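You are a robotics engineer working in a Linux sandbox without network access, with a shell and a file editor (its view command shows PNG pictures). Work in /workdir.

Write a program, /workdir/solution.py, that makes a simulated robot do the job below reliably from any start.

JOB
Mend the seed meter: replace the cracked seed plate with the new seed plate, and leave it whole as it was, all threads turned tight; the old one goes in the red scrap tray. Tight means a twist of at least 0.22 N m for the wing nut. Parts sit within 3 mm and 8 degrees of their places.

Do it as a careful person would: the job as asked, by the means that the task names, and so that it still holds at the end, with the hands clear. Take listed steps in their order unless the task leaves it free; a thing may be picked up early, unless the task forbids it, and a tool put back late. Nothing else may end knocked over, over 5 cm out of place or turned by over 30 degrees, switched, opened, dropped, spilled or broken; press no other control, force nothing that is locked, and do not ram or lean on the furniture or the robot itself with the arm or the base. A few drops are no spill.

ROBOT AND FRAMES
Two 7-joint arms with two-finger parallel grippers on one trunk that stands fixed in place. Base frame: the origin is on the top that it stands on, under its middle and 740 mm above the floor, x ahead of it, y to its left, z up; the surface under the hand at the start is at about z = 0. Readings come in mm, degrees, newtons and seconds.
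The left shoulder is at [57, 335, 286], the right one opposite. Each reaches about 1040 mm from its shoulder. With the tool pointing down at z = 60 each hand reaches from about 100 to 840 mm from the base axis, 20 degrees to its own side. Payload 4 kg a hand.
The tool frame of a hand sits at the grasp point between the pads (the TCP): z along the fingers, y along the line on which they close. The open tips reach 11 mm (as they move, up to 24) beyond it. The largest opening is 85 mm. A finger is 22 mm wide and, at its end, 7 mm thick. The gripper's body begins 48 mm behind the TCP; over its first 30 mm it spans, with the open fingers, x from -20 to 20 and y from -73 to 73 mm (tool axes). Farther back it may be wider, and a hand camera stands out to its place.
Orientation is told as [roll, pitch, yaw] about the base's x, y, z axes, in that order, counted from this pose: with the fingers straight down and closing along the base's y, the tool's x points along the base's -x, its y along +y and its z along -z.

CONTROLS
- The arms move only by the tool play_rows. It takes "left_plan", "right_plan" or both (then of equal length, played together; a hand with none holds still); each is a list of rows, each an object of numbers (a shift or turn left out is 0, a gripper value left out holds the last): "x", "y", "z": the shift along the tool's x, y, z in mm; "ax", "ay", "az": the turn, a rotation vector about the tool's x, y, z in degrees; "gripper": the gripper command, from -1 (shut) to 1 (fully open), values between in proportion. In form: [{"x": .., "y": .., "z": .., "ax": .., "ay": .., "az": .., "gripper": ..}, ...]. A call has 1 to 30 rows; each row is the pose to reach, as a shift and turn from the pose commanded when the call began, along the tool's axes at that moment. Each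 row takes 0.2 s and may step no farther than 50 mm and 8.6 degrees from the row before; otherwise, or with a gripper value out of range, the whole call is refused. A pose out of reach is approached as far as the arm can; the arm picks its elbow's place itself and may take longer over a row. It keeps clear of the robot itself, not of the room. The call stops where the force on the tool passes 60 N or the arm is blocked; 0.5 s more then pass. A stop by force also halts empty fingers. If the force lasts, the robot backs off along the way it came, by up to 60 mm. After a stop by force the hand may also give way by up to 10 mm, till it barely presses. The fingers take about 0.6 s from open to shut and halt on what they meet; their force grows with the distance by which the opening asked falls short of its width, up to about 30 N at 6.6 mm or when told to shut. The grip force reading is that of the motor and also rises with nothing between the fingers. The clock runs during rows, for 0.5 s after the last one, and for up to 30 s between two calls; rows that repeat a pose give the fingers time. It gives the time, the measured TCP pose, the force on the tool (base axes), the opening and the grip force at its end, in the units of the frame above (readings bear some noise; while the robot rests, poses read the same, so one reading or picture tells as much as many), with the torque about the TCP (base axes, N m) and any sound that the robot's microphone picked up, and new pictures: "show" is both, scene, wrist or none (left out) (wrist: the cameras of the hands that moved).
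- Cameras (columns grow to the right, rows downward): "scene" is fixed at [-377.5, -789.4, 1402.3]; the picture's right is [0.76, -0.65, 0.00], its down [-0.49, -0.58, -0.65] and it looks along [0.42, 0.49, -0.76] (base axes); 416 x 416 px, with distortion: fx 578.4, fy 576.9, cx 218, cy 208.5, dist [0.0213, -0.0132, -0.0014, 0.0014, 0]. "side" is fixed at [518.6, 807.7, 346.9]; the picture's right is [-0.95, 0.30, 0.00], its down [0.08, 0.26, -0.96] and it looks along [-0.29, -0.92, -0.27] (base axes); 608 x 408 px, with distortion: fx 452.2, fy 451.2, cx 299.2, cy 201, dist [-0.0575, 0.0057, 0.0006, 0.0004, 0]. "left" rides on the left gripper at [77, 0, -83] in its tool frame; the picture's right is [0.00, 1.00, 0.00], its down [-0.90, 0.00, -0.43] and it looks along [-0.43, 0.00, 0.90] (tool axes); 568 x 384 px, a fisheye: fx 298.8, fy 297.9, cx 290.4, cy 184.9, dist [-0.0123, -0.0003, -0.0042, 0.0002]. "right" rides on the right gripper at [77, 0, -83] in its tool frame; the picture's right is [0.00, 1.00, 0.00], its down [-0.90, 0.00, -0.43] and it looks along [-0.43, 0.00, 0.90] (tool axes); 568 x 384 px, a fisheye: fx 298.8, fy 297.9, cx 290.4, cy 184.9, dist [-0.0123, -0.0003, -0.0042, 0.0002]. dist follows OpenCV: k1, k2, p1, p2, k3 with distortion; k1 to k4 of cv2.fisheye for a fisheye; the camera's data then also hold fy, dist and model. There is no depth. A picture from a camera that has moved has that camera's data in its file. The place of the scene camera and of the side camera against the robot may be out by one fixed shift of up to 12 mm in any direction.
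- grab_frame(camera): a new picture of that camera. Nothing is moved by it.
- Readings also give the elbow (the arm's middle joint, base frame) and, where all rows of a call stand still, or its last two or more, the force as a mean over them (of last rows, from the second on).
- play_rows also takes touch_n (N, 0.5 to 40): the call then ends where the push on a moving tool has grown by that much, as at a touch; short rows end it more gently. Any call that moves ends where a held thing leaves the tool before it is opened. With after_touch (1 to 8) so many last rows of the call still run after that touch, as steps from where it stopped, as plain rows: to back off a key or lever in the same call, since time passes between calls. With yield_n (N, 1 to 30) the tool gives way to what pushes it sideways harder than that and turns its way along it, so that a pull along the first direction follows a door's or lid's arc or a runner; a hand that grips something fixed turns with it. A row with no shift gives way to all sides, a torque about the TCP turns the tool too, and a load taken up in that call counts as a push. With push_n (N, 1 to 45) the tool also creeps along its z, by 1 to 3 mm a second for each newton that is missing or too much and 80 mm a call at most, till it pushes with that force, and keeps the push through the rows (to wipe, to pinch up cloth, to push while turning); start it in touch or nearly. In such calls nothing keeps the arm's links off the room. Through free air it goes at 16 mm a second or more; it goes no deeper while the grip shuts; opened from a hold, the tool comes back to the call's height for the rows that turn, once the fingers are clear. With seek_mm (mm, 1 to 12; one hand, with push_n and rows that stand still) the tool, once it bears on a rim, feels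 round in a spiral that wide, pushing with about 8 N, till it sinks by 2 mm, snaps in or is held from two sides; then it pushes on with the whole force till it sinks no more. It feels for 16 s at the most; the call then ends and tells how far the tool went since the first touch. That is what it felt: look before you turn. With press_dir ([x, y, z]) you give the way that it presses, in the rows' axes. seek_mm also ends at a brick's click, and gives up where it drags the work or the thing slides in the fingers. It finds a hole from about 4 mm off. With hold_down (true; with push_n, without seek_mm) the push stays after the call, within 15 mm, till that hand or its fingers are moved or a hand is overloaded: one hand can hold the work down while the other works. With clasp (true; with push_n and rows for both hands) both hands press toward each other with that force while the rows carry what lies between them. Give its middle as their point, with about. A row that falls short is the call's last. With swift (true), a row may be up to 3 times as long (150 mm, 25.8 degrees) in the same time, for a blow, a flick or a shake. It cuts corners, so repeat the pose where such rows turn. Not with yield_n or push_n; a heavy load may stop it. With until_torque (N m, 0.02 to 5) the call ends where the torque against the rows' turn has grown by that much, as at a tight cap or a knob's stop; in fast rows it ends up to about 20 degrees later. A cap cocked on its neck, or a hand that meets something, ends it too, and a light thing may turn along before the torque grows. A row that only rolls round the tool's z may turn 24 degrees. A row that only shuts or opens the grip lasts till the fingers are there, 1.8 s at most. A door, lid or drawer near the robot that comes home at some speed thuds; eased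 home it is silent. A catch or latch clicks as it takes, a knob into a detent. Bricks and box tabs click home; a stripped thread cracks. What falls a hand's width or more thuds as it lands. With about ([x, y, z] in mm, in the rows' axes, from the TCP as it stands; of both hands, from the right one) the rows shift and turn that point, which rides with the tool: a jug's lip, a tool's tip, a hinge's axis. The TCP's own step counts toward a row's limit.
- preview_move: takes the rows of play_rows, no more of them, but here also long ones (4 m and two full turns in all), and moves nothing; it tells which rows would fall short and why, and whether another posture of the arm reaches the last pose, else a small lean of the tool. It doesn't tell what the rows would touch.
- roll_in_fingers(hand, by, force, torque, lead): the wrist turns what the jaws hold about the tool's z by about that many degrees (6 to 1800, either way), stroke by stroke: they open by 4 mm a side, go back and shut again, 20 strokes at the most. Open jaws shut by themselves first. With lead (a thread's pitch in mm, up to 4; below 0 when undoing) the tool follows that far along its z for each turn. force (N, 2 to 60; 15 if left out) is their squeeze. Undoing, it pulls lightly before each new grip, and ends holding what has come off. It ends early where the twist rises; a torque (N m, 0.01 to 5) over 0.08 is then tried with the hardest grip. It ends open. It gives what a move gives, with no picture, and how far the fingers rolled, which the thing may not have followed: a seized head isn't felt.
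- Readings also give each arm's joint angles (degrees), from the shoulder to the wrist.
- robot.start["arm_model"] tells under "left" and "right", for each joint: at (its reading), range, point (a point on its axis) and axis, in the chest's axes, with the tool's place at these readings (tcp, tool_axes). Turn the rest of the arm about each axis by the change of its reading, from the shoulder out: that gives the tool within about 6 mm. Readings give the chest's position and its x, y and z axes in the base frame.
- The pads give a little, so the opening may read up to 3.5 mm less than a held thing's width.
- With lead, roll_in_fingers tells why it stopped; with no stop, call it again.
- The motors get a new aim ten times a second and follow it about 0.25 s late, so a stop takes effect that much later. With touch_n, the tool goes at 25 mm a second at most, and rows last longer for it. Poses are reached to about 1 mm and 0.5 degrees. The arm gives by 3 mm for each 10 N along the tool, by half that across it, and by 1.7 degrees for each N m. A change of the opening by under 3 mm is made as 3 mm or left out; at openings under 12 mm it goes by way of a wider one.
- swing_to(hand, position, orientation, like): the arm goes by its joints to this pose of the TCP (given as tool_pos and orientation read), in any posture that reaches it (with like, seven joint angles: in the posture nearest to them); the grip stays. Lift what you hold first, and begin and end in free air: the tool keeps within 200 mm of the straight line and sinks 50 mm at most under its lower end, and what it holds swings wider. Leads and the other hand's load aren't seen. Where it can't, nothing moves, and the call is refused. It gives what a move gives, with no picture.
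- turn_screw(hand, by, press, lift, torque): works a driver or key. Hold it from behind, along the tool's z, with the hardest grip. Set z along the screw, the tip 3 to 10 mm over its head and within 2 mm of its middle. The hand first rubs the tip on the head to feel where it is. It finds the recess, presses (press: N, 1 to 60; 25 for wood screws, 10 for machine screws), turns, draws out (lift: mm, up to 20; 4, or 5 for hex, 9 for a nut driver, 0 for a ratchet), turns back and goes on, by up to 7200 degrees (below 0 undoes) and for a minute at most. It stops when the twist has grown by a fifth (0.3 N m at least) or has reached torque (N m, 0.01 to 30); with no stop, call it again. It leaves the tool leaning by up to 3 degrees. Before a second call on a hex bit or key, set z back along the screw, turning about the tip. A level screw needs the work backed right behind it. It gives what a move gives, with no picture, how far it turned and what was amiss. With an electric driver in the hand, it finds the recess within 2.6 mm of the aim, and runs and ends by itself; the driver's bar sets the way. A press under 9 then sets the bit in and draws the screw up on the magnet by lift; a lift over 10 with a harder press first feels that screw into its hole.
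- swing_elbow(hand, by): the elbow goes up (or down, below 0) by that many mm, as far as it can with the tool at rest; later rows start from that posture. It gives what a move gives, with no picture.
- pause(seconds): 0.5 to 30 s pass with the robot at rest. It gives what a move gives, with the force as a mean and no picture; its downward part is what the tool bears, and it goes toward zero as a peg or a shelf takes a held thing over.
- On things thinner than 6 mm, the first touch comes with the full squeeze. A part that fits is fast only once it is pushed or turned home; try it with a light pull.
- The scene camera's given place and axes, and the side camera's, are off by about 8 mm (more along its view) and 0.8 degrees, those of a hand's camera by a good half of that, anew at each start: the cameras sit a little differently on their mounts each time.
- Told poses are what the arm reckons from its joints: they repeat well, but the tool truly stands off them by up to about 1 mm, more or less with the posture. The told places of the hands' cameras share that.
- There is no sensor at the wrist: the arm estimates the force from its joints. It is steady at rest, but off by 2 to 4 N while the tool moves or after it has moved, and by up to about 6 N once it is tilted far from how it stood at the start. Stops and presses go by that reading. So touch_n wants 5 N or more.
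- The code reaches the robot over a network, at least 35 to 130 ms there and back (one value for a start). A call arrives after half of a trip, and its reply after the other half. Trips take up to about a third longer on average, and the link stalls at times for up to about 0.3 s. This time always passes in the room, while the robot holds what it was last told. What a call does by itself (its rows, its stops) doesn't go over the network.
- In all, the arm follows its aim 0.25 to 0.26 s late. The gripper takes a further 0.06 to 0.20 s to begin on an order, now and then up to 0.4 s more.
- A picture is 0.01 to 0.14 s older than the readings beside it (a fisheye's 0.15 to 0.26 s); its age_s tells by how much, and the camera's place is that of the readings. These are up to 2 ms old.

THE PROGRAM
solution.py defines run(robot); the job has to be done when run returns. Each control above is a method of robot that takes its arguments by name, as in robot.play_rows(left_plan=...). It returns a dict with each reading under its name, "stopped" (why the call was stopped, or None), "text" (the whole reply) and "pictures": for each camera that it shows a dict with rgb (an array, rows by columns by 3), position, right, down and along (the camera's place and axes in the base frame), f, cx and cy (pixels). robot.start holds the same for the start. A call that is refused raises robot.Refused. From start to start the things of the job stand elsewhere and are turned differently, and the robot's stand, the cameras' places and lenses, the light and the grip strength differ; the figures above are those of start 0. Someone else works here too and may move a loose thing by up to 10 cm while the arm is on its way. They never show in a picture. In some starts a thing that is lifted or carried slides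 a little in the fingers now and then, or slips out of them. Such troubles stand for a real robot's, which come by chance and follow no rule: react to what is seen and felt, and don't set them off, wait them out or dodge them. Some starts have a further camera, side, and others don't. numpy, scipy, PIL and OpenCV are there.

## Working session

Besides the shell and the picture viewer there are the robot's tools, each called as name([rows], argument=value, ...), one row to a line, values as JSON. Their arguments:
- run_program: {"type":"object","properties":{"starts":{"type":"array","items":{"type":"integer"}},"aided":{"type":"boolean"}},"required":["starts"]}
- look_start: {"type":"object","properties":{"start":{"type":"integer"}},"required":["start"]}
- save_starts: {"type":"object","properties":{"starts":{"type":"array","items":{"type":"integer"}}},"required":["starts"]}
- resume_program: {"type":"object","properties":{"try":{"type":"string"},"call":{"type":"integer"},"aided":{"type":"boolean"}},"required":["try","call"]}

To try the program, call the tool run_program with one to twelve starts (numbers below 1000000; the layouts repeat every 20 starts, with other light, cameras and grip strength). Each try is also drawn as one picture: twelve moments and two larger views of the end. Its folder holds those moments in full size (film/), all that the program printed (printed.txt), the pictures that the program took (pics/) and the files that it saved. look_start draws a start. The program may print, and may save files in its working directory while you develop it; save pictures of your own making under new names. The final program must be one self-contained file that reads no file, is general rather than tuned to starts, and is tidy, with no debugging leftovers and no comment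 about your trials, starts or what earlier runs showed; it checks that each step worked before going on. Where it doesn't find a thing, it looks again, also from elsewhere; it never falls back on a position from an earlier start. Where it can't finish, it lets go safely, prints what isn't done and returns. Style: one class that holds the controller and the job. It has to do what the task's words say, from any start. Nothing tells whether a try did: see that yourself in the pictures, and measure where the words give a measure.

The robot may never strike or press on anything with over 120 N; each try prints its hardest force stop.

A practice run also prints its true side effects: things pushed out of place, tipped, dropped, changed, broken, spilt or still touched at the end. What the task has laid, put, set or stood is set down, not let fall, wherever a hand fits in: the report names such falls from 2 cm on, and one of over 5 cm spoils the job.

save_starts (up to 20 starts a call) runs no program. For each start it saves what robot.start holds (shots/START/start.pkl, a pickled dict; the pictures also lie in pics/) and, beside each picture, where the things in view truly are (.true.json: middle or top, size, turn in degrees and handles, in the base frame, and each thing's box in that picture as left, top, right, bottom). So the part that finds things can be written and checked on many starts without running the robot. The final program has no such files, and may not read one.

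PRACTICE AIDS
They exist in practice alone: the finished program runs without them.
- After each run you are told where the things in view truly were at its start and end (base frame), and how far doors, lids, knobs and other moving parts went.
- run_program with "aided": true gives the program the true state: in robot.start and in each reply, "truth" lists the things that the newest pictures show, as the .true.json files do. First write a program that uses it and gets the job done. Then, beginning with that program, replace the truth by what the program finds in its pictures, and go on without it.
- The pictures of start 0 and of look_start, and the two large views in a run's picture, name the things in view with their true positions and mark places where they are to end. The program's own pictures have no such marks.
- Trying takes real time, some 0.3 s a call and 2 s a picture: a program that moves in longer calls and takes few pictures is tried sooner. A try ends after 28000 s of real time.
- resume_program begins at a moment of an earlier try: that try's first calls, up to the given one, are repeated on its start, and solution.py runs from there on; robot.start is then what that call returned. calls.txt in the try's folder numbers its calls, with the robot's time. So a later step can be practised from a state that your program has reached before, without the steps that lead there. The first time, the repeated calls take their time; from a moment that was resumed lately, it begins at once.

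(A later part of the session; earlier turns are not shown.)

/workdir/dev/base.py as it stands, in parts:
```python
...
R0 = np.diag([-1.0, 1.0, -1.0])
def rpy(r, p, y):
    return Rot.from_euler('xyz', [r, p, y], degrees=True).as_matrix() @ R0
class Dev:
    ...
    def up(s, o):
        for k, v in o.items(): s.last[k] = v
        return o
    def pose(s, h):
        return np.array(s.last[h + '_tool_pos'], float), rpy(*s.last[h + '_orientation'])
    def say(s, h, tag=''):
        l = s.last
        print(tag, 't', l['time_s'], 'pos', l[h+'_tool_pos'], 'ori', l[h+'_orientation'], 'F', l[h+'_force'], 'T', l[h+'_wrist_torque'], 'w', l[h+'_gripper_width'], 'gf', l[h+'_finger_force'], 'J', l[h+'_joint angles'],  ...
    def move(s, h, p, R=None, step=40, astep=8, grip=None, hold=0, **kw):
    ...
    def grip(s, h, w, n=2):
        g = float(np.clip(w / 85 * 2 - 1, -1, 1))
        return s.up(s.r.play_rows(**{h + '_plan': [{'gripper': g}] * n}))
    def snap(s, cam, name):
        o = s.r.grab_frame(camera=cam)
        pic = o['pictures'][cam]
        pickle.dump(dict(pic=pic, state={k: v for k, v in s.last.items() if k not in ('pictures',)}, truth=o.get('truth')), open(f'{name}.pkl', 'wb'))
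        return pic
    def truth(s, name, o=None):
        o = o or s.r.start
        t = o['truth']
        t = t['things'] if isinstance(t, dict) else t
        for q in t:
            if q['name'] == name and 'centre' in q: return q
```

```bash
cd /workdir; R=$(ls -d runs/* | tail -1); cat $R/printed.txt | cut -c1-190 | head -60; tail -1 $R/calls.txt
```

```text
parked t 193.3 pos [399.4, 519.8, 303.5] ori [0.0, 0.4, 0.0] F [1.2, -0.6, -0.1] T [0.18, 0.19, -0.09] w 84.9 gf 0.1 J [-77.1, 50.6, -103.8, 92.0, 49.4, 99.6, 156.7] stop None
 t 199.3 pos [243.5, 304.5, 111.3] ori [0.3, -0.1, 54.8] F [0.7, 1.2, -2.5] T [-0.17, -0.02, -0.06] w 60.5 gf 0.1 J [57.6, 67.3, -55.2, 46.5, 49.6, 83.0, 140.3] stop None
time_s: 199.3
left_tool_pos: [399.8, 519.5, 303.6]
left_orientation: [0.3, 0.0, 0.0]
left_force: [0.5, -0.7, 0.1]
left_mean force: [0.45, -0.7, 0.1]
left_wrist_torque: [0.15, 0.12, -0.08]
left_gripper_width: 84.9
left_finger_force: 0.1
left_joint angles: [-77.2, 50.5, -103.9, 92.4, 49.6, 99.3, 156.5]
left_elbow: [118.1, 645.0, 558.8]
right_tool_pos: [243.5, 304.5, 111.3]
right_orientation: [0.3, -0.1, 54.8]
right_force: [0.7, 1.2, -2.5]
right_mean force: [0.96, 1.67, -1.67]
right_wrist_torque: [-0.17, -0.02, -0.06]
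right_gripper_width: 60.5
right_finger_force: 0.1
right_joint angles: [57.6, 67.3, -55.2, 46.5, 49.6, 83.0, 140.3]
right_elbow: [274.0, -8.1, 453.1]
right joints allow a turn about the tool's z of: [340.0, -40.0]
chest position: [0.0, 0.2, 285.8]
chest axes: [[1.0, 0.0, 0.0], [0.0, 1.0, 0.0], [0.0, 0.0, 1.0]]
 t 201.0 pos [243.6, 303.6, 31.0] ori [0.2, 0.2, 54.8] F [0.7, -0.5, -0.5] T [0.09, 0.05, -0.06] w 60.0 gf 0.0 J [56.8, 73.0, -54.0, 50.6, 52.8, 75.6, 137.9] stop None
new grip t 202.2 pos [243.7, 303.8, 31.2] ori [0.2, 0.2, 54.8] F [0.7, -0.9, -0.5] T [0.13, 0.05, -0.02] w 33.6 gf 29.9 J [56.7, 73.0, -54.0, 50.7, 52.8, 75.6, 137.9] stop None
over t 206.3 pos [289.4, 50.4, 135.2] ori [0.0, 0.3, 59.9] F [-0.6, 0.9, -1.6] T [-0.16, -0.02, -0.08] w 33.6 gf 29.3 J [20.6, 48.4, -66.1, 99.8, 48.3, 66.0, 138.2] stop None
   truth seed plate ([290.0, 50.0, 115.0], 150.0, 0)
new down t 210.3 pos [290.2, 50.0, 67.1] ori [0.0, -0.1, 59.9] F [0.6, 0.4, -0.4] T [-0.1, 0.14, 0.11] w 33.6 gf 30.0 J [23.1, 53.5, -59.9, 104.1, 55.6, 57.6, 133.0] stop stopped in row 9 (r
real 55
   truth seed plate ([290.0, 50.0, 47.0], 150.0, 0)
   truth seed plate ([290.0, 50.0, 47.0], 150.0, 0)
parked t 218.1 pos [398.9, -520.7, 298.8] ori [0.2, 0.1, -0.2] F [0.5, 0.2, -0.7] T [-0.13, -0.01, -0.08] w 60.0 gf 0.0 J [-79.7, 43.9, -95.7, 92.7, 43.4, 92.0, 163.5] stop None
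brush grip t 228.4 pos [367.8, -89.3, 25.3] ori [-0.2, 0.0, 0.0] F [-0.8, -0.9, -0.5] T [0.25, -0.11, 0.0] w 52.0 gf 29.5 J [24.4, 62.1, -55.1, 89.5, 56.9, 59.8, 84.1] stop None
   truth cut-off brush ([355.0, -89.0, 8.0], -90.0, 3)
   truth cut-off brush ([356.0, 50.0, 76.0], -90.0, 3)
brush down t 234.1 pos [367.4, 49.7, 69.4] ori [0.2, 0.0, 0.0] F [1.6, 1.6, 3.3] T [-0.19, 0.12, -0.01] w 52.0 gf 29.6 J [5.0, 51.4, -60.7, 109.2, 55.8, 55.7, 87.1] stop stopped in row 8 (le
real 109
   truth cut-off brush ([355.0, 50.0, 53.0], -90.0, 3)
   truth cut-off brush ([354.0, 50.0, 51.0], -90.0, 3)
cone grip t 241.9 pos [290.0, -95.8, 23.1] ori [0.2, 0.0, 0.1] F [0.8, 1.5, -0.3] T [-0.06, 0.07, -0.02] w 52.0 gf 29.5 J [31.2, 58.9, -53.3, 97.0, 56.6, 55.4, 73.1] stop None
   truth hub cone ([289.0, 50.0, 113.0], -90.0, 0)
cone down t 248.7 pos [290.0, 49.9, 81.2] ori [0.2, 0.0, 0.0] F [-0.9, -0.8, 0.9] T [0.23, -0.14, 0.01] w 52.0 gf 29.7 J [10.1, 45.1, -61.4, 118.8, 53.8, 50.6, 76.5] stop stopped in row 13 (
real 150
   truth hub cone ([290.0, 50.0, 68.0], -90.0, 0)
   truth hub cone ([290.0, 50.0, 68.0], -90.0, 0)
nut grip t 260.5 pos [219.6, -91.2, 26.9] ori [0.3, 0.0, 157.4] F [-0.3, -0.8, 2.5] T [0.13, 0.05, -0.07] w 16.8 gf 29.6 J [57.3, 43.3, -17.4, 105.2, 21.0, 34.4, -65.1] stop None
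   truth wing nut ([290.0, 50.0, 112.0], 22.0, 0)
nut over t 263.9 pos [290.1, 50.1, 128.1] ori [0.2, 0.0, -179.9] F [0.2, 0.0, 0.3] T [0.14, 0.01, -0.06] w 16.8 gf 30.0 J [37.9, 23.1, -16.1, 117.0, 9.4, 40.9, -60.0] stop None
real 188
177 264.1 s grab_frame
```

```bash
cd /workdir; cat > dev/e6.py <<'EOF'
def run(robot):
    t0=time.time()
    d = Dev(robot)
    h='left'
    def tr(name):
        o=robot.grab_frame(camera=h); t=d.truth(name,o); print('   truth',name,t and (t['centre'],t['yaw'],t['tilt']))
    g=lambda w: w/85*2-1
    Y=lambda y: rpy(0,0,y)
    o=d.move(h,[290,50,108],Y(180),step=2,touch_n=6); d.say(h,'touch'); tr('wing nut'); d.snap(h,'nut_on')
    for k in range(12):
        z0=d.last[h+'_tool_pos'][2]
        push=2.0 if k else 1.0
        rows=([{'gripper':-1}] if k else [])+[{'az':22.5*i,'z':push*min(1,i/2)*.7+0.08*i} for i in range(1,9)]
        o=d.up(robot.play_rows(left_plan=rows,until_torque=0.25)); d.say(h,f'turn {k}'); print('   sink',round(z0-o[h+'_tool_pos'][2],2), o.get('sound'))
        if k<3 or k>9: tr('wing nut')
        if k==11: break
        p,_=d.pose(h)
        d.grip(h,52,1)
        d.move(h,[290,50,p[2]],Y(90),astep=8) if False else None
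        p1,R1=d.pose(h); dz=(R1.T@(np.array([290,50,p[2]])-p1))
        o=d.up(robot.play_rows(left_plan=[{'z':float(dz[2]),'az':-22.5*i} for i in range(1,9)]))
    print(o['text']); print(o.keys())
    p,_=d.pose(h)
    d.grip(h,52,1)
    o=d.up(robot.play_rows(left_plan=[{'z':-1,'az':-22.5*i} for i in range(1,9)])); d.say(h,'back')
    d.grip(h,0,1); d.say(h,'grip')
    print('real',round(time.time()-t0))
EOF
cat dev/base.py dev/e6.py > solution.py
```

```text
(no output)
```

resume_program(try="006_start0", call=177, aided=true)

```text
start 0: the program crashed; ended at 347 s after 40 calls; force stops 0; side effects: none; picture: runs/007_start0/film.png
truly, at the start (base frame, mm): seed plate middle [243.0, 304.0, 11.0], turned 145.0 degrees; cut-off brush middle [355.0, 50.0, 51.0], turned -90.0 degrees; hub cone middle [290.0, 50.0, 68.0], turned -90.0 degrees; wing nut middle [290.0, 50.0, 89.0], turned -90.0 degrees; cracked seed plate middle [290.0, 50.0, 47.0], turned -90.0 degrees; red scrap tray top [310.0, -240.0, 4.0], turned -90.0 degrees; leaflet middle [601.0, -11.0, 133.0], turned -91.0 degrees; red scrap tray middle [310.0, -240.0, 13.0], turned -90.0 degrees
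truly, at the end (base frame, mm): seed plate middle [291.0, 50.0, 47.0], turned 150.0 degrees; cut-off brush middle [355.0, 50.0, 51.0], turned -90.0 degrees; hub cone middle [290.0, 51.0, 68.0], turned -91.0 degrees; wing nut middle [290.0, 50.0, 90.0], turned -73.0 degrees; cracked seed plate middle [309.0, -240.0, 15.0], turned -90.0 degrees; red scrap tray top [310.0, -240.0, 4.0], turned -90.0 degrees; red scrap tray middle [310.0, -240.0, 13.0], turned -90.0 degrees; leaflet middle [601.0, -11.0, 133.0], turned -91.0 degrees; squeeze bottle middle [642.0, -570.0, 86.0], turned -71.0 degrees; oil bottle middle [665.0, -450.0, 109.0], turned -84.0 degrees
5.9] stop None
   sink 0.9 None
   truth wing nut ([290.0, 50.0, 95.0], -157.0, 0)
turn 3 t 291.9 pos [290.5, 50.0, 109.5] ori [0.0, -0.2, 0.0] F [-1.3, -0.4, -1.2] T [0.3, 0.04, 0.08] w 17.2 gf 29.8 J [3.0, 58.5, -84.6, 117.1, 63.5, 72.1, 65.7] stop None
   sink 0.9 None
turn 4 t 300.3 pos [290.0, 50.5, 109.0] ori [-0.2, 0.0, 83.8] F [1.4, -0.6, 0.1] T [0.2, 0.19, -0.04] w 17.2 gf 29.6 J [29.0, 27.5, -28.9, 118.1, 21.0, 39.2, 24.6] stop stopped in row 6 (left hand): the torque grew by the amount asked; the commanded pose is now the measured one
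   sink -0.2 None
turn 5 t 307.7 pos [290.0, 49.6, 107.7] ori [-0.4, 0.1, 83.4] F [0.0, -2.1, 0.5] T [-0.04, -0.08, 0.03] w 17.2 gf 29.5 J [16.6, 33.4, -47.9, 117.8, 36.4, 44.1, 9.5] stop None
   sink 1.5 None
turn 6 t 314.9 pos [290.2, 49.7, 107.0] ori [-0.5, 0.2, 83.4] F [0.4, -2.9, 1.3] T [0.0, 0.21, -0.05] w 17.2 gf 29.8 J [16.3, 33.6, -48.3, 118.1, 37.0, 43.9, 9.0] stop None
   sink 0.8 None
turn 7 t 322.8 pos [290.0, 49.5, 105.6] ori [-0.4, 0.4, 83.5] F [-0.4, -3.1, 2.2] T [0.21, 0.24, -0.12] w 17.2 gf 30.3 J [16.0, 33.8, -48.4, 118.1, 37.1, 43.7, 8.9] stop None
   sink 1.7 None
turn 8 t 330.5 pos [289.9, 49.2, 104.3] ori [-0.4, 0.2, 83.4] F [-1.2, -2.2, 2.5] T [-0.06, 0.03, 0.01] w 16.8 gf 29.5 J [16.3, 34.1, -48.4, 118.1, 37.6, 43.8, 8.5] stop None
   sink 0.9 None
turn 9 t 337.7 pos [290.0, 49.8, 103.0] ori [-0.4, 0.2, 83.5] F [-0.3, -2.3, 0.2] T [0.01, 0.36, -0.08] w 17.2 gf 29.5 J [16.1, 34.4, -48.7, 118.2, 38.2, 43.8, 7.8] stop None
   sink 1.1 None
turn 10 t 345.7 pos [290.0, 48.9, 102.5] ori [-0.6, 0.4, 83.5] F [-0.9, -2.7, 4.1] T [0.04, -0.14, -0.09] w 17.2 gf 29.8 J [16.3, 34.3, -48.4, 118.4, 38.3, 43.3, 7.6] stop None
   sink -0.2 None
   truth wing nut ([290.0, 50.0, 90.0], -73.0, 0)
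Traceback (most recent call last):
  File "solution.py", line 68, in run
    o=d.up(robot.play_rows(left_plan=[{'z':float(dz[2]),'az':-22.5*i} for i in range(1,9)]))
           ~~~~~~~~~~~~~~~^^^^^^^^^^^^^^^^^^^^^^^^^^^^^^^^^^^^^^^^^^^^^^^^^^^^^^^^^^^^^^^^^
Refused: row 1 steps farther than a row can; nothing moved
```

```bash
cd /workdir; R=$(ls -d runs/* | tail -1); cat $R/printed.txt | cut -c1-230 | head -40; tail -1 $R/calls.txt
```

```text
touch t 266.7 pos [290.2, 50.1, 112.5] ori [0.2, 0.0, -180.0] F [0.2, 0.9, 2.6] T [-0.06, -0.04, -0.02] w 16.8 gf 30.2 J [38.6, 24.9, -15.4, 118.2, 10.3, 38.0, -60.8] stop stopped in row 10 (left hand): the force on the tool chang
   truth wing nut ([290.0, 50.0, 97.0], 22.0, 0)
turn 0 t 269.8 pos [290.2, 49.9, 112.0] ori [0.0, -0.2, 0.0] F [0.1, -0.2, 2.5] T [0.14, 0.05, 0.08] w 16.8 gf 30.3 J [2.9, 58.4, -84.9, 117.0, 63.1, 72.3, 65.8] stop None
   sink 0.5 None
   truth wing nut ([290.0, 50.0, 96.0], -157.0, 0)
turn 1 t 277.3 pos [290.7, 49.9, 111.8] ori [0.0, -0.3, 0.0] F [1.5, -2.7, 3.8] T [0.16, -0.1, 0.06] w 17.2 gf 29.4 J [2.9, 58.4, -84.9, 117.0, 63.2, 72.4, 65.8] stop None
   sink 0.7 None
   truth wing nut ([290.0, 50.0, 95.0], 23.0, 0)
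turn 2 t 284.7 pos [290.6, 49.9, 110.6] ori [0.0, -0.1, -0.1] F [0.5, -0.6, 1.8] T [-0.08, -0.01, 0.0] w 17.2 gf 29.9 J [2.9, 58.7, -84.9, 116.9, 63.3, 72.4, 65.9] stop None
   sink 0.9 None
   truth wing nut ([290.0, 50.0, 95.0], -157.0, 0)
turn 3 t 291.9 pos [290.5, 50.0, 109.5] ori [0.0, -0.2, 0.0] F [-1.3, -0.4, -1.2] T [0.3, 0.04, 0.08] w 17.2 gf 29.8 J [3.0, 58.5, -84.6, 117.1, 63.5, 72.1, 65.7] stop None
   sink 0.9 None
turn 4 t 300.3 pos [290.0, 50.5, 109.0] ori [-0.2, 0.0, 83.8] F [1.4, -0.6, 0.1] T [0.2, 0.19, -0.04] w 17.2 gf 29.6 J [29.0, 27.5, -28.9, 118.1, 21.0, 39.2, 24.6] stop stopped in row 6 (left hand): the torque grew by the amount a
   sink -0.2 None
turn 5 t 307.7 pos [290.0, 49.6, 107.7] ori [-0.4, 0.1, 83.4] F [0.0, -2.1, 0.5] T [-0.04, -0.08, 0.03] w 17.2 gf 29.5 J [16.6, 33.4, -47.9, 117.8, 36.4, 44.1, 9.5] stop None
   sink 1.5 None
turn 6 t 314.9 pos [290.2, 49.7, 107.0] ori [-0.5, 0.2, 83.4] F [0.4, -2.9, 1.3] T [0.0, 0.21, -0.05] w 17.2 gf 29.8 J [16.3, 33.6, -48.3, 118.1, 37.0, 43.9, 9.0] stop None
   sink 0.8 None
turn 7 t 322.8 pos [290.0, 49.5, 105.6] ori [-0.4, 0.4, 83.5] F [-0.4, -3.1, 2.2] T [0.21, 0.24, -0.12] w 17.2 gf 30.3 J [16.0, 33.8, -48.4, 118.1, 37.1, 43.7, 8.9] stop None
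   sink 1.7 None
turn 8 t 330.5 pos [289.9, 49.2, 104.3] ori [-0.4, 0.2, 83.4] F [-1.2, -2.2, 2.5] T [-0.06, 0.03, 0.01] w 16.8 gf 29.5 J [16.3, 34.1, -48.4, 118.1, 37.6, 43.8, 8.5] stop None
   sink 0.9 None
turn 9 t 337.7 pos [290.0, 49.8, 103.0] ori [-0.4, 0.2, 83.5] F [-0.3, -2.3, 0.2] T [0.01, 0.36, -0.08] w 17.2 gf 29.5 J [16.1, 34.4, -48.7, 118.2, 38.2, 43.8, 7.8] stop None
   sink 1.1 None
turn 10 t 345.7 pos [290.0, 48.9, 102.5] ori [-0.6, 0.4, 83.5] F [-0.9, -2.7, 4.1] T [0.04, -0.14, -0.09] w 17.2 gf 29.8 J [16.3, 34.3, -48.4, 118.4, 38.3, 43.3, 7.6] stop None
   sink -0.2 None
   truth wing nut ([290.0, 50.0, 90.0], -73.0, 0)
Traceback (most recent call last):
  File "solution.py", line 68, in run
    o=d.up(robot.play_rows(left_plan=[{'z':float(dz[2]),'az':-22.5*i} for i in range(1,9)]))
           ~~~~~~~~~~~~~~~^^^^^^^^^^^^^^^^^^^^^^^^^^^^^^^^^^^^^^^^^^^^^^^^^^^^^^^^^^^^^^^^^
216 347.0 s play_rows
```

```bash
cd /workdir; cat > dev/e7.py <<'EOF'
def run(robot):
    t0=time.time()
    d = Dev(robot)
    h='left'
    Y=lambda y: rpy(0,0,y)
    def rep(o,tag):
        t=d.truth('wing nut',o)
        print(tag,'yaw',o[h+'_orientation'][2],'z',o[h+'_tool_pos'][2],'T',o[h+'_wrist_torque'],'F',o[h+'_force'],'w',o[h+'_gripper_width'],'nut',t and (t['centre'][2],t['yaw']),'J7',o[h+'_joint angles'][6],o['stopped'],[l for l in o['text'].split('\n') if 'sound' in l or 'mean' in l and 'left' in l])
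    d.move(h,[290,50,106],Y(83.5)); d.grip(h,52,1)
    for s in range(3):
        o=d.up(robot.play_rows(left_plan=[{'az':-22.5*i} for i in range(1,9)]))
        d.move(h,[290,50,106],None,hold=1)
        d.grip(h,0,1); robot.grab_frame(camera=h)
        if s==0:
            o=d.up(robot.play_rows(left_plan=[{'az':22.5*i,'z':.1*i} for i in range(1,9)])); rep(o,'fast')
        else:
            for k in range(18):
                o=d.up(robot.play_rows(left_plan=[{'az':5,'z':.04},{'az':10,'z':.04},{'az':10,'z':.04}])); rep(o,f'{s}.{k}')
                if abs(o[h+'_wrist_torque'][2])>0.9 or o['stopped']: d.snap(h,'end'); return
        d.snap(h,f'end{s}')
        d.grip(h,52,1)
EOF
cat dev/base.py dev/e7.py > solution.py
```

```text
(no output)
```

resume_program(try="007_start0", call=216, aided=true)

```text
start 0: the program ran to its end; ended at 395 s after 40 calls; force stops 0; side effects: meter nut is still touched; picture: runs/008_start0/film.png
truly, at the start (base frame, mm): seed plate middle [243.0, 304.0, 11.0], turned 145.0 degrees; cut-off brush middle [355.0, 50.0, 51.0], turned -90.0 degrees; hub cone middle [290.0, 50.0, 68.0], turned -90.0 degrees; wing nut middle [290.0, 50.0, 89.0], turned -90.0 degrees; cracked seed plate middle [290.0, 50.0, 47.0], turned -90.0 degrees; red scrap tray top [310.0, -240.0, 4.0], turned -90.0 degrees; leaflet middle [601.0, -11.0, 133.0], turned -91.0 degrees; red scrap tray middle [310.0, -240.0, 13.0], turned -90.0 degrees
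truly, at the end (base frame, mm): seed plate middle [291.0, 50.0, 47.0], turned 150.0 degrees; cut-off brush middle [355.0, 50.0, 51.0], turned -90.0 degrees; hub cone middle [290.0, 51.0, 68.0], turned -93.0 degrees; wing nut middle [290.0, 50.0, 89.0], turned -81.0 degrees; cracked seed plate middle [309.0, -240.0, 15.0], turned -90.0 degrees; red scrap tray top [310.0, -240.0, 4.0], turned -90.0 degrees; red scrap tray middle [310.0, -240.0, 13.0], turned -90.0 degrees; leaflet middle [601.0, -11.0, 133.0], turned -91.0 degrees; squeeze bottle middle [642.0, -570.0, 86.0], turned -71.0 degrees; oil bottle middle [665.0, -450.0, 109.0], turned -84.0 degrees
fast yaw 83.7 z 104.9 T [0.04, -0.06, 0.01] F [2.0, -2.0, -0.8] w 17.2 nut (89.0, 107.0) J7 8.3 None []
1.0 yaw -106.2 z 106.2 T [0.32, 0.14, -0.06] F [0.1, -1.0, -3.2] w 17.2 nut (89.0, 97.0) J7 -66.5 None []
1.1 yaw -116.4 z 106.2 T [0.46, -0.18, -0.07] F [-0.7, -2.5, -0.3] w 17.2 nut (89.0, 87.0) J7 -57.5 None []
1.2 yaw -126.1 z 106.1 T [0.19, -0.1, -0.09] F [-0.3, -0.2, 1.5] w 17.2 nut (89.0, 77.0) J7 -49.4 None []
1.3 yaw -136.4 z 106.1 T [0.2, 0.2, -0.1] F [1.5, -0.7, -1.1] w 17.2 nut (89.0, 67.0) J7 -41.0 None []
1.4 yaw -146.1 z 106.0 T [0.31, 0.22, -0.07] F [2.5, -1.4, 2.0] w 17.2 nut (89.0, 57.0) J7 -32.5 None []
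1.5 yaw -156.3 z 106.0 T [0.43, 0.01, -0.03] F [-1.7, -0.5, 2.2] w 17.2 nut (89.0, 47.0) J7 -24.4 None []
1.6 yaw -166.4 z 106.0 T [0.22, 0.01, 0.06] F [-1.5, 0.5, 0.2] w 17.2 nut (89.0, 37.0) J7 -16.5 None []
1.7 yaw -176.0 z 105.9 T [0.33, -0.06, 0.03] F [-0.9, 0.2, 0.0] w 17.2 nut (89.0, 27.0) J7 -8.6 None []
1.8 yaw 173.8 z 105.9 T [0.28, 0.21, 0.02] F [-0.7, 0.3, 1.2] w 17.2 nut (89.0, 17.0) J7 -0.2 None []
1.9 yaw 163.8 z 105.9 T [0.06, 0.15, 0.11] F [-1.2, 2.7, 2.3] w 17.2 nut (89.0, 8.0) J7 7.4 None []
1.10 yaw 154.2 z 105.8 T [0.36, -0.09, 0.16] F [-1.9, 0.3, 0.5] w 17.2 nut (89.0, 0.0) J7 14.8 None []
1.11 yaw 144.1 z 105.8 T [0.28, 0.01, 0.11] F [0.8, -1.1, 0.4] w 17.7 nut (89.0, -7.0) J7 23.6 None []
1.12 yaw 134.3 z 105.8 T [-0.07, 0.18, 0.27] F [0.5, 0.8, -0.9] w 17.7 nut (89.0, -16.0) J7 31.0 None []
1.13 yaw 124.5 z 105.7 T [-0.05, 0.07, 0.45] F [0.2, 0.6, 0.7] w 17.7 nut (89.0, -25.0) J7 38.5 None []
1.14 yaw 114.5 z 105.7 T [0.22, 0.0, 0.44] F [-1.4, -1.8, 1.0] w 17.9 nut (89.0, -34.0) J7 47.0 None []
1.15 yaw 104.8 z 105.7 T [0.04, -0.03, 0.47] F [-0.1, 0.0, 1.1] w 17.9 nut (89.0, -43.0) J7 54.4 None []
1.16 yaw 94.8 z 105.5 T [0.27, 0.12, 0.52] F [0.8, -1.9, 0.3] w 17.9 nut (89.0, -53.0) J7 62.1 None []
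1.17 yaw 85.0 z 105.5 T [-0.02, 0.11, 0.55] F [-0.6, 0.7, 4.1] w 18.4 nut (89.0, -62.0) J7 70.8 None []
2.0 yaw -104.9 z 105.9 T [0.26, 0.15, 0.9] F [0.2, -1.7, 3.9] w 18.9 nut (89.0, -72.0) J7 -60.0 None []
2.1 yaw -114.6 z 105.9 T [0.08, -0.02, 1.14] F [-0.9, -0.6, 2.4] w 18.9 nut (89.0, -81.0) J7 -51.1 None []
```

```bash
cd /workdir; R=$(ls -d runs/* | tail -1); cat $R/printed.txt | cut -c1-260 | head -24; tail -1 $R/calls.txt
```

```text
fast yaw 83.7 z 104.9 T [0.04, -0.06, 0.01] F [2.0, -2.0, -0.8] w 17.2 nut (89.0, 107.0) J7 8.3 None []
1.0 yaw -106.2 z 106.2 T [0.32, 0.14, -0.06] F [0.1, -1.0, -3.2] w 17.2 nut (89.0, 97.0) J7 -66.5 None []
1.1 yaw -116.4 z 106.2 T [0.46, -0.18, -0.07] F [-0.7, -2.5, -0.3] w 17.2 nut (89.0, 87.0) J7 -57.5 None []
1.2 yaw -126.1 z 106.1 T [0.19, -0.1, -0.09] F [-0.3, -0.2, 1.5] w 17.2 nut (89.0, 77.0) J7 -49.4 None []
1.3 yaw -136.4 z 106.1 T [0.2, 0.2, -0.1] F [1.5, -0.7, -1.1] w 17.2 nut (89.0, 67.0) J7 -41.0 None []
1.4 yaw -146.1 z 106.0 T [0.31, 0.22, -0.07] F [2.5, -1.4, 2.0] w 17.2 nut (89.0, 57.0) J7 -32.5 None []
1.5 yaw -156.3 z 106.0 T [0.43, 0.01, -0.03] F [-1.7, -0.5, 2.2] w 17.2 nut (89.0, 47.0) J7 -24.4 None []
1.6 yaw -166.4 z 106.0 T [0.22, 0.01, 0.06] F [-1.5, 0.5, 0.2] w 17.2 nut (89.0, 37.0) J7 -16.5 None []
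1.7 yaw -176.0 z 105.9 T [0.33, -0.06, 0.03] F [-0.9, 0.2, 0.0] w 17.2 nut (89.0, 27.0) J7 -8.6 None []
1.8 yaw 173.8 z 105.9 T [0.28, 0.21, 0.02] F [-0.7, 0.3, 1.2] w 17.2 nut (89.0, 17.0) J7 -0.2 None []
1.9 yaw 163.8 z 105.9 T [0.06, 0.15, 0.11] F [-1.2, 2.7, 2.3] w 17.2 nut (89.0, 8.0) J7 7.4 None []
1.10 yaw 154.2 z 105.8 T [0.36, -0.09, 0.16] F [-1.9, 0.3, 0.5] w 17.2 nut (89.0, 0.0) J7 14.8 None []
1.11 yaw 144.1 z 105.8 T [0.28, 0.01, 0.11] F [0.8, -1.1, 0.4] w 17.7 nut (89.0, -7.0) J7 23.6 None []
1.12 yaw 134.3 z 105.8 T [-0.07, 0.18, 0.27] F [0.5, 0.8, -0.9] w 17.7 nut (89.0, -16.0) J7 31.0 None []
1.13 yaw 124.5 z 105.7 T [-0.05, 0.07, 0.45] F [0.2, 0.6, 0.7] w 17.7 nut (89.0, -25.0) J7 38.5 None []
1.14 yaw 114.5 z 105.7 T [0.22, 0.0, 0.44] F [-1.4, -1.8, 1.0] w 17.9 nut (89.0, -34.0) J7 47.0 None []
1.15 yaw 104.8 z 105.7 T [0.04, -0.03, 0.47] F [-0.1, 0.0, 1.1] w 17.9 nut (89.0, -43.0) J7 54.4 None []
1.16 yaw 94.8 z 105.5 T [0.27, 0.12, 0.52] F [0.8, -1.9, 0.3] w 17.9 nut (89.0, -53.0) J7 62.1 None []
1.17 yaw 85.0 z 105.5 T [-0.02, 0.11, 0.55] F [-0.6, 0.7, 4.1] w 18.4 nut (89.0, -62.0) J7 70.8 None []
2.0 yaw -104.9 z 105.9 T [0.26, 0.15, 0.9] F [0.2, -1.7, 3.9] w 18.9 nut (89.0, -72.0) J7 -60.0 None []
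2.1 yaw -114.6 z 105.9 T [0.08, -0.02, 1.14] F [-0.9, -0.6, 2.4] w 18.9 nut (89.0, -81.0) J7 -51.1 None []
256 395.3 s grab_frame
```

```bash
cd /workdir; cat > dev/e8.py <<'EOF'
def run(robot):
    t0=time.time()
    d = Dev(robot)
    g=lambda w: w/85*2-1
    Y=lambda y: rpy(0,0,y)
    T={}
    def keep(o):
        for t in o.get('truth') or []:
            if 'centre' in t: T[t['name']]=t
        return o
    keep(robot.start)
    up0=d.up; d.up=lambda o: up0(keep(o))
    def snap(h,n):
        o=robot.grab_frame(camera=h); keep(o)
        pickle.dump(dict(pic=o['pictures'][h],state={k:v for k,v in o.items() if k!='pictures'},truth=o.get('truth')),open(n+'.pkl','wb'))
    def rel(h,name,tag):
        p,R=d.pose(h); t=T[name]; l=d.last
        print(f'{tag:12s} t',l['time_s'],'rel',np.round(R.T@(np.array(t['centre'])-p),1),'at',t['centre'],'yaw',t['yaw'],'tilt',t['tilt'],'w',l[h+'_gripper_width'],'gf',l[h+'_finger_force'],l['stopped'],[x for x in l['text'].split('\n') if 'sound' in x])
    def mv(h,p,R,**k):
        o=d.move(h,p,R,step=k.pop('step',48),**k); e=np.linalg.norm(d.pose(h)[0]-p)
        if e>4 and not k.get('touch_n'): print('SHORT',h,p,round(e),o['stopped'],o[h+'_joint angles'])
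        return o
    for h in ('right','left'):
        p,R=d.pose(h); mv(h,[p[0]-20,p[1],390],R)
        if h=='right': mv(h,[330,-560,390],Y(-30))
    h='left'
    mv(h,[330,80,450],rpy(0,20,0),hold=2); snap(h,'survey')
    mx,my,_=T['wing nut']['centre']
    for i,(yaw,z) in enumerate([(0,200),(80,140),(160,140)]):
        mv(h,[mx,my,z],Y(yaw),hold=2); snap(h,f'cal{i}')
    b=np.array([mx+78,my]); pk=np.array([mx+50,my-148])
    mv(h,[*b,130],Y(0),grip=g(72),hold=2); snap(h,'brush_0'); mv(h,[*b,67],Y(0),hold=1); d.grip(h,0,1); rel(h,'cut-off brush','grip')
    mv(h,[*b,100],Y(0),step=15,hold=1); snap(h,'brush_h0'); rel(h,'cut-off brush','lift')
    mv(h,[*pk,100],Y(0)); rel(h,'cut-off brush','carry'); mv(h,[*pk,40],Y(0),hold=1); snap(h,'brush_h1'); rel(h,'cut-off brush','low')
    mv(h,[*pk,20],Y(0),step=5,touch_n=6); rel(h,'cut-off brush','down'); d.grip(h,72,1); mv(h,[*pk,150],Y(0),hold=2); snap(h,'brush_t'); rel(h,'cut-off brush','left')
    P=np.array(T['seed plate']['centre'][:2])
    if np.linalg.norm(P-[57,335])<255:
        mv(h,[330,560,390],Y(30)); h='right'
        mv(h,[330,-200,390],Y(30)); mv(h,[mx,my,200],Y(60),hold=2); snap(h,'rcal0'); mv(h,[mx,my,140],Y(150),hold=2); snap(h,'rcal1')
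    S=np.array([57,335 if h=='left' else -335]); v=P-S; az=np.degrees(np.arctan2(v[1],v[0])); dist=np.linalg.norm(v)
    tilt=0 if dist<715 else np.degrees(np.arcsin((dist-715)/310))
    R=Y(az)@R0.T@rpy(0,-tilt,0)
    mv(h,[*(P-30*v/dist),150],R,grip=g(60),hold=2); snap(h,'new_0'); rel(h,'seed plate','above')
    P=np.array(T['seed plate']['centre'][:2]); tcp=np.r_[P,9]-R[:,2]*24
    mv(h,tcp+[0,0,45],R,hold=2); snap(h,'new_1'); rel(h,'seed plate','near')
    P=np.array(T['seed plate']['centre'][:2]); tcp=np.r_[P,9]-R[:,2]*24
    mv(h,tcp,R,hold=1); d.grip(h,0,1); rel(h,'seed plate','grip')
    mv(h,tcp+[0,0,125],R,step=25,hold=1); snap(h,'new_h0'); rel(h,'seed plate','lift')
    mv(h,tcp+[mx-P[0],my-P[1],125],R,hold=2); snap(h,'new_h1'); rel(h,'seed plate','over')
    mv(h,tcp+[0,0,125],R); rel(h,'seed plate','back'); mv(h,tcp+[0,0,10],R);  rel(h,'seed plate','low')
    mv(h,tcp-[0,0,4],R,step=5,touch_n=6); d.grip(h,60,1); mv(h,tcp+[0,0,100],R,hold=1); snap(h,'new_t'); rel(h,'seed plate','left')
    print('real',round(time.time()-t0))
EOF
cat dev/base.py dev/e8.py > solution.py
```

```text
(no output)
```

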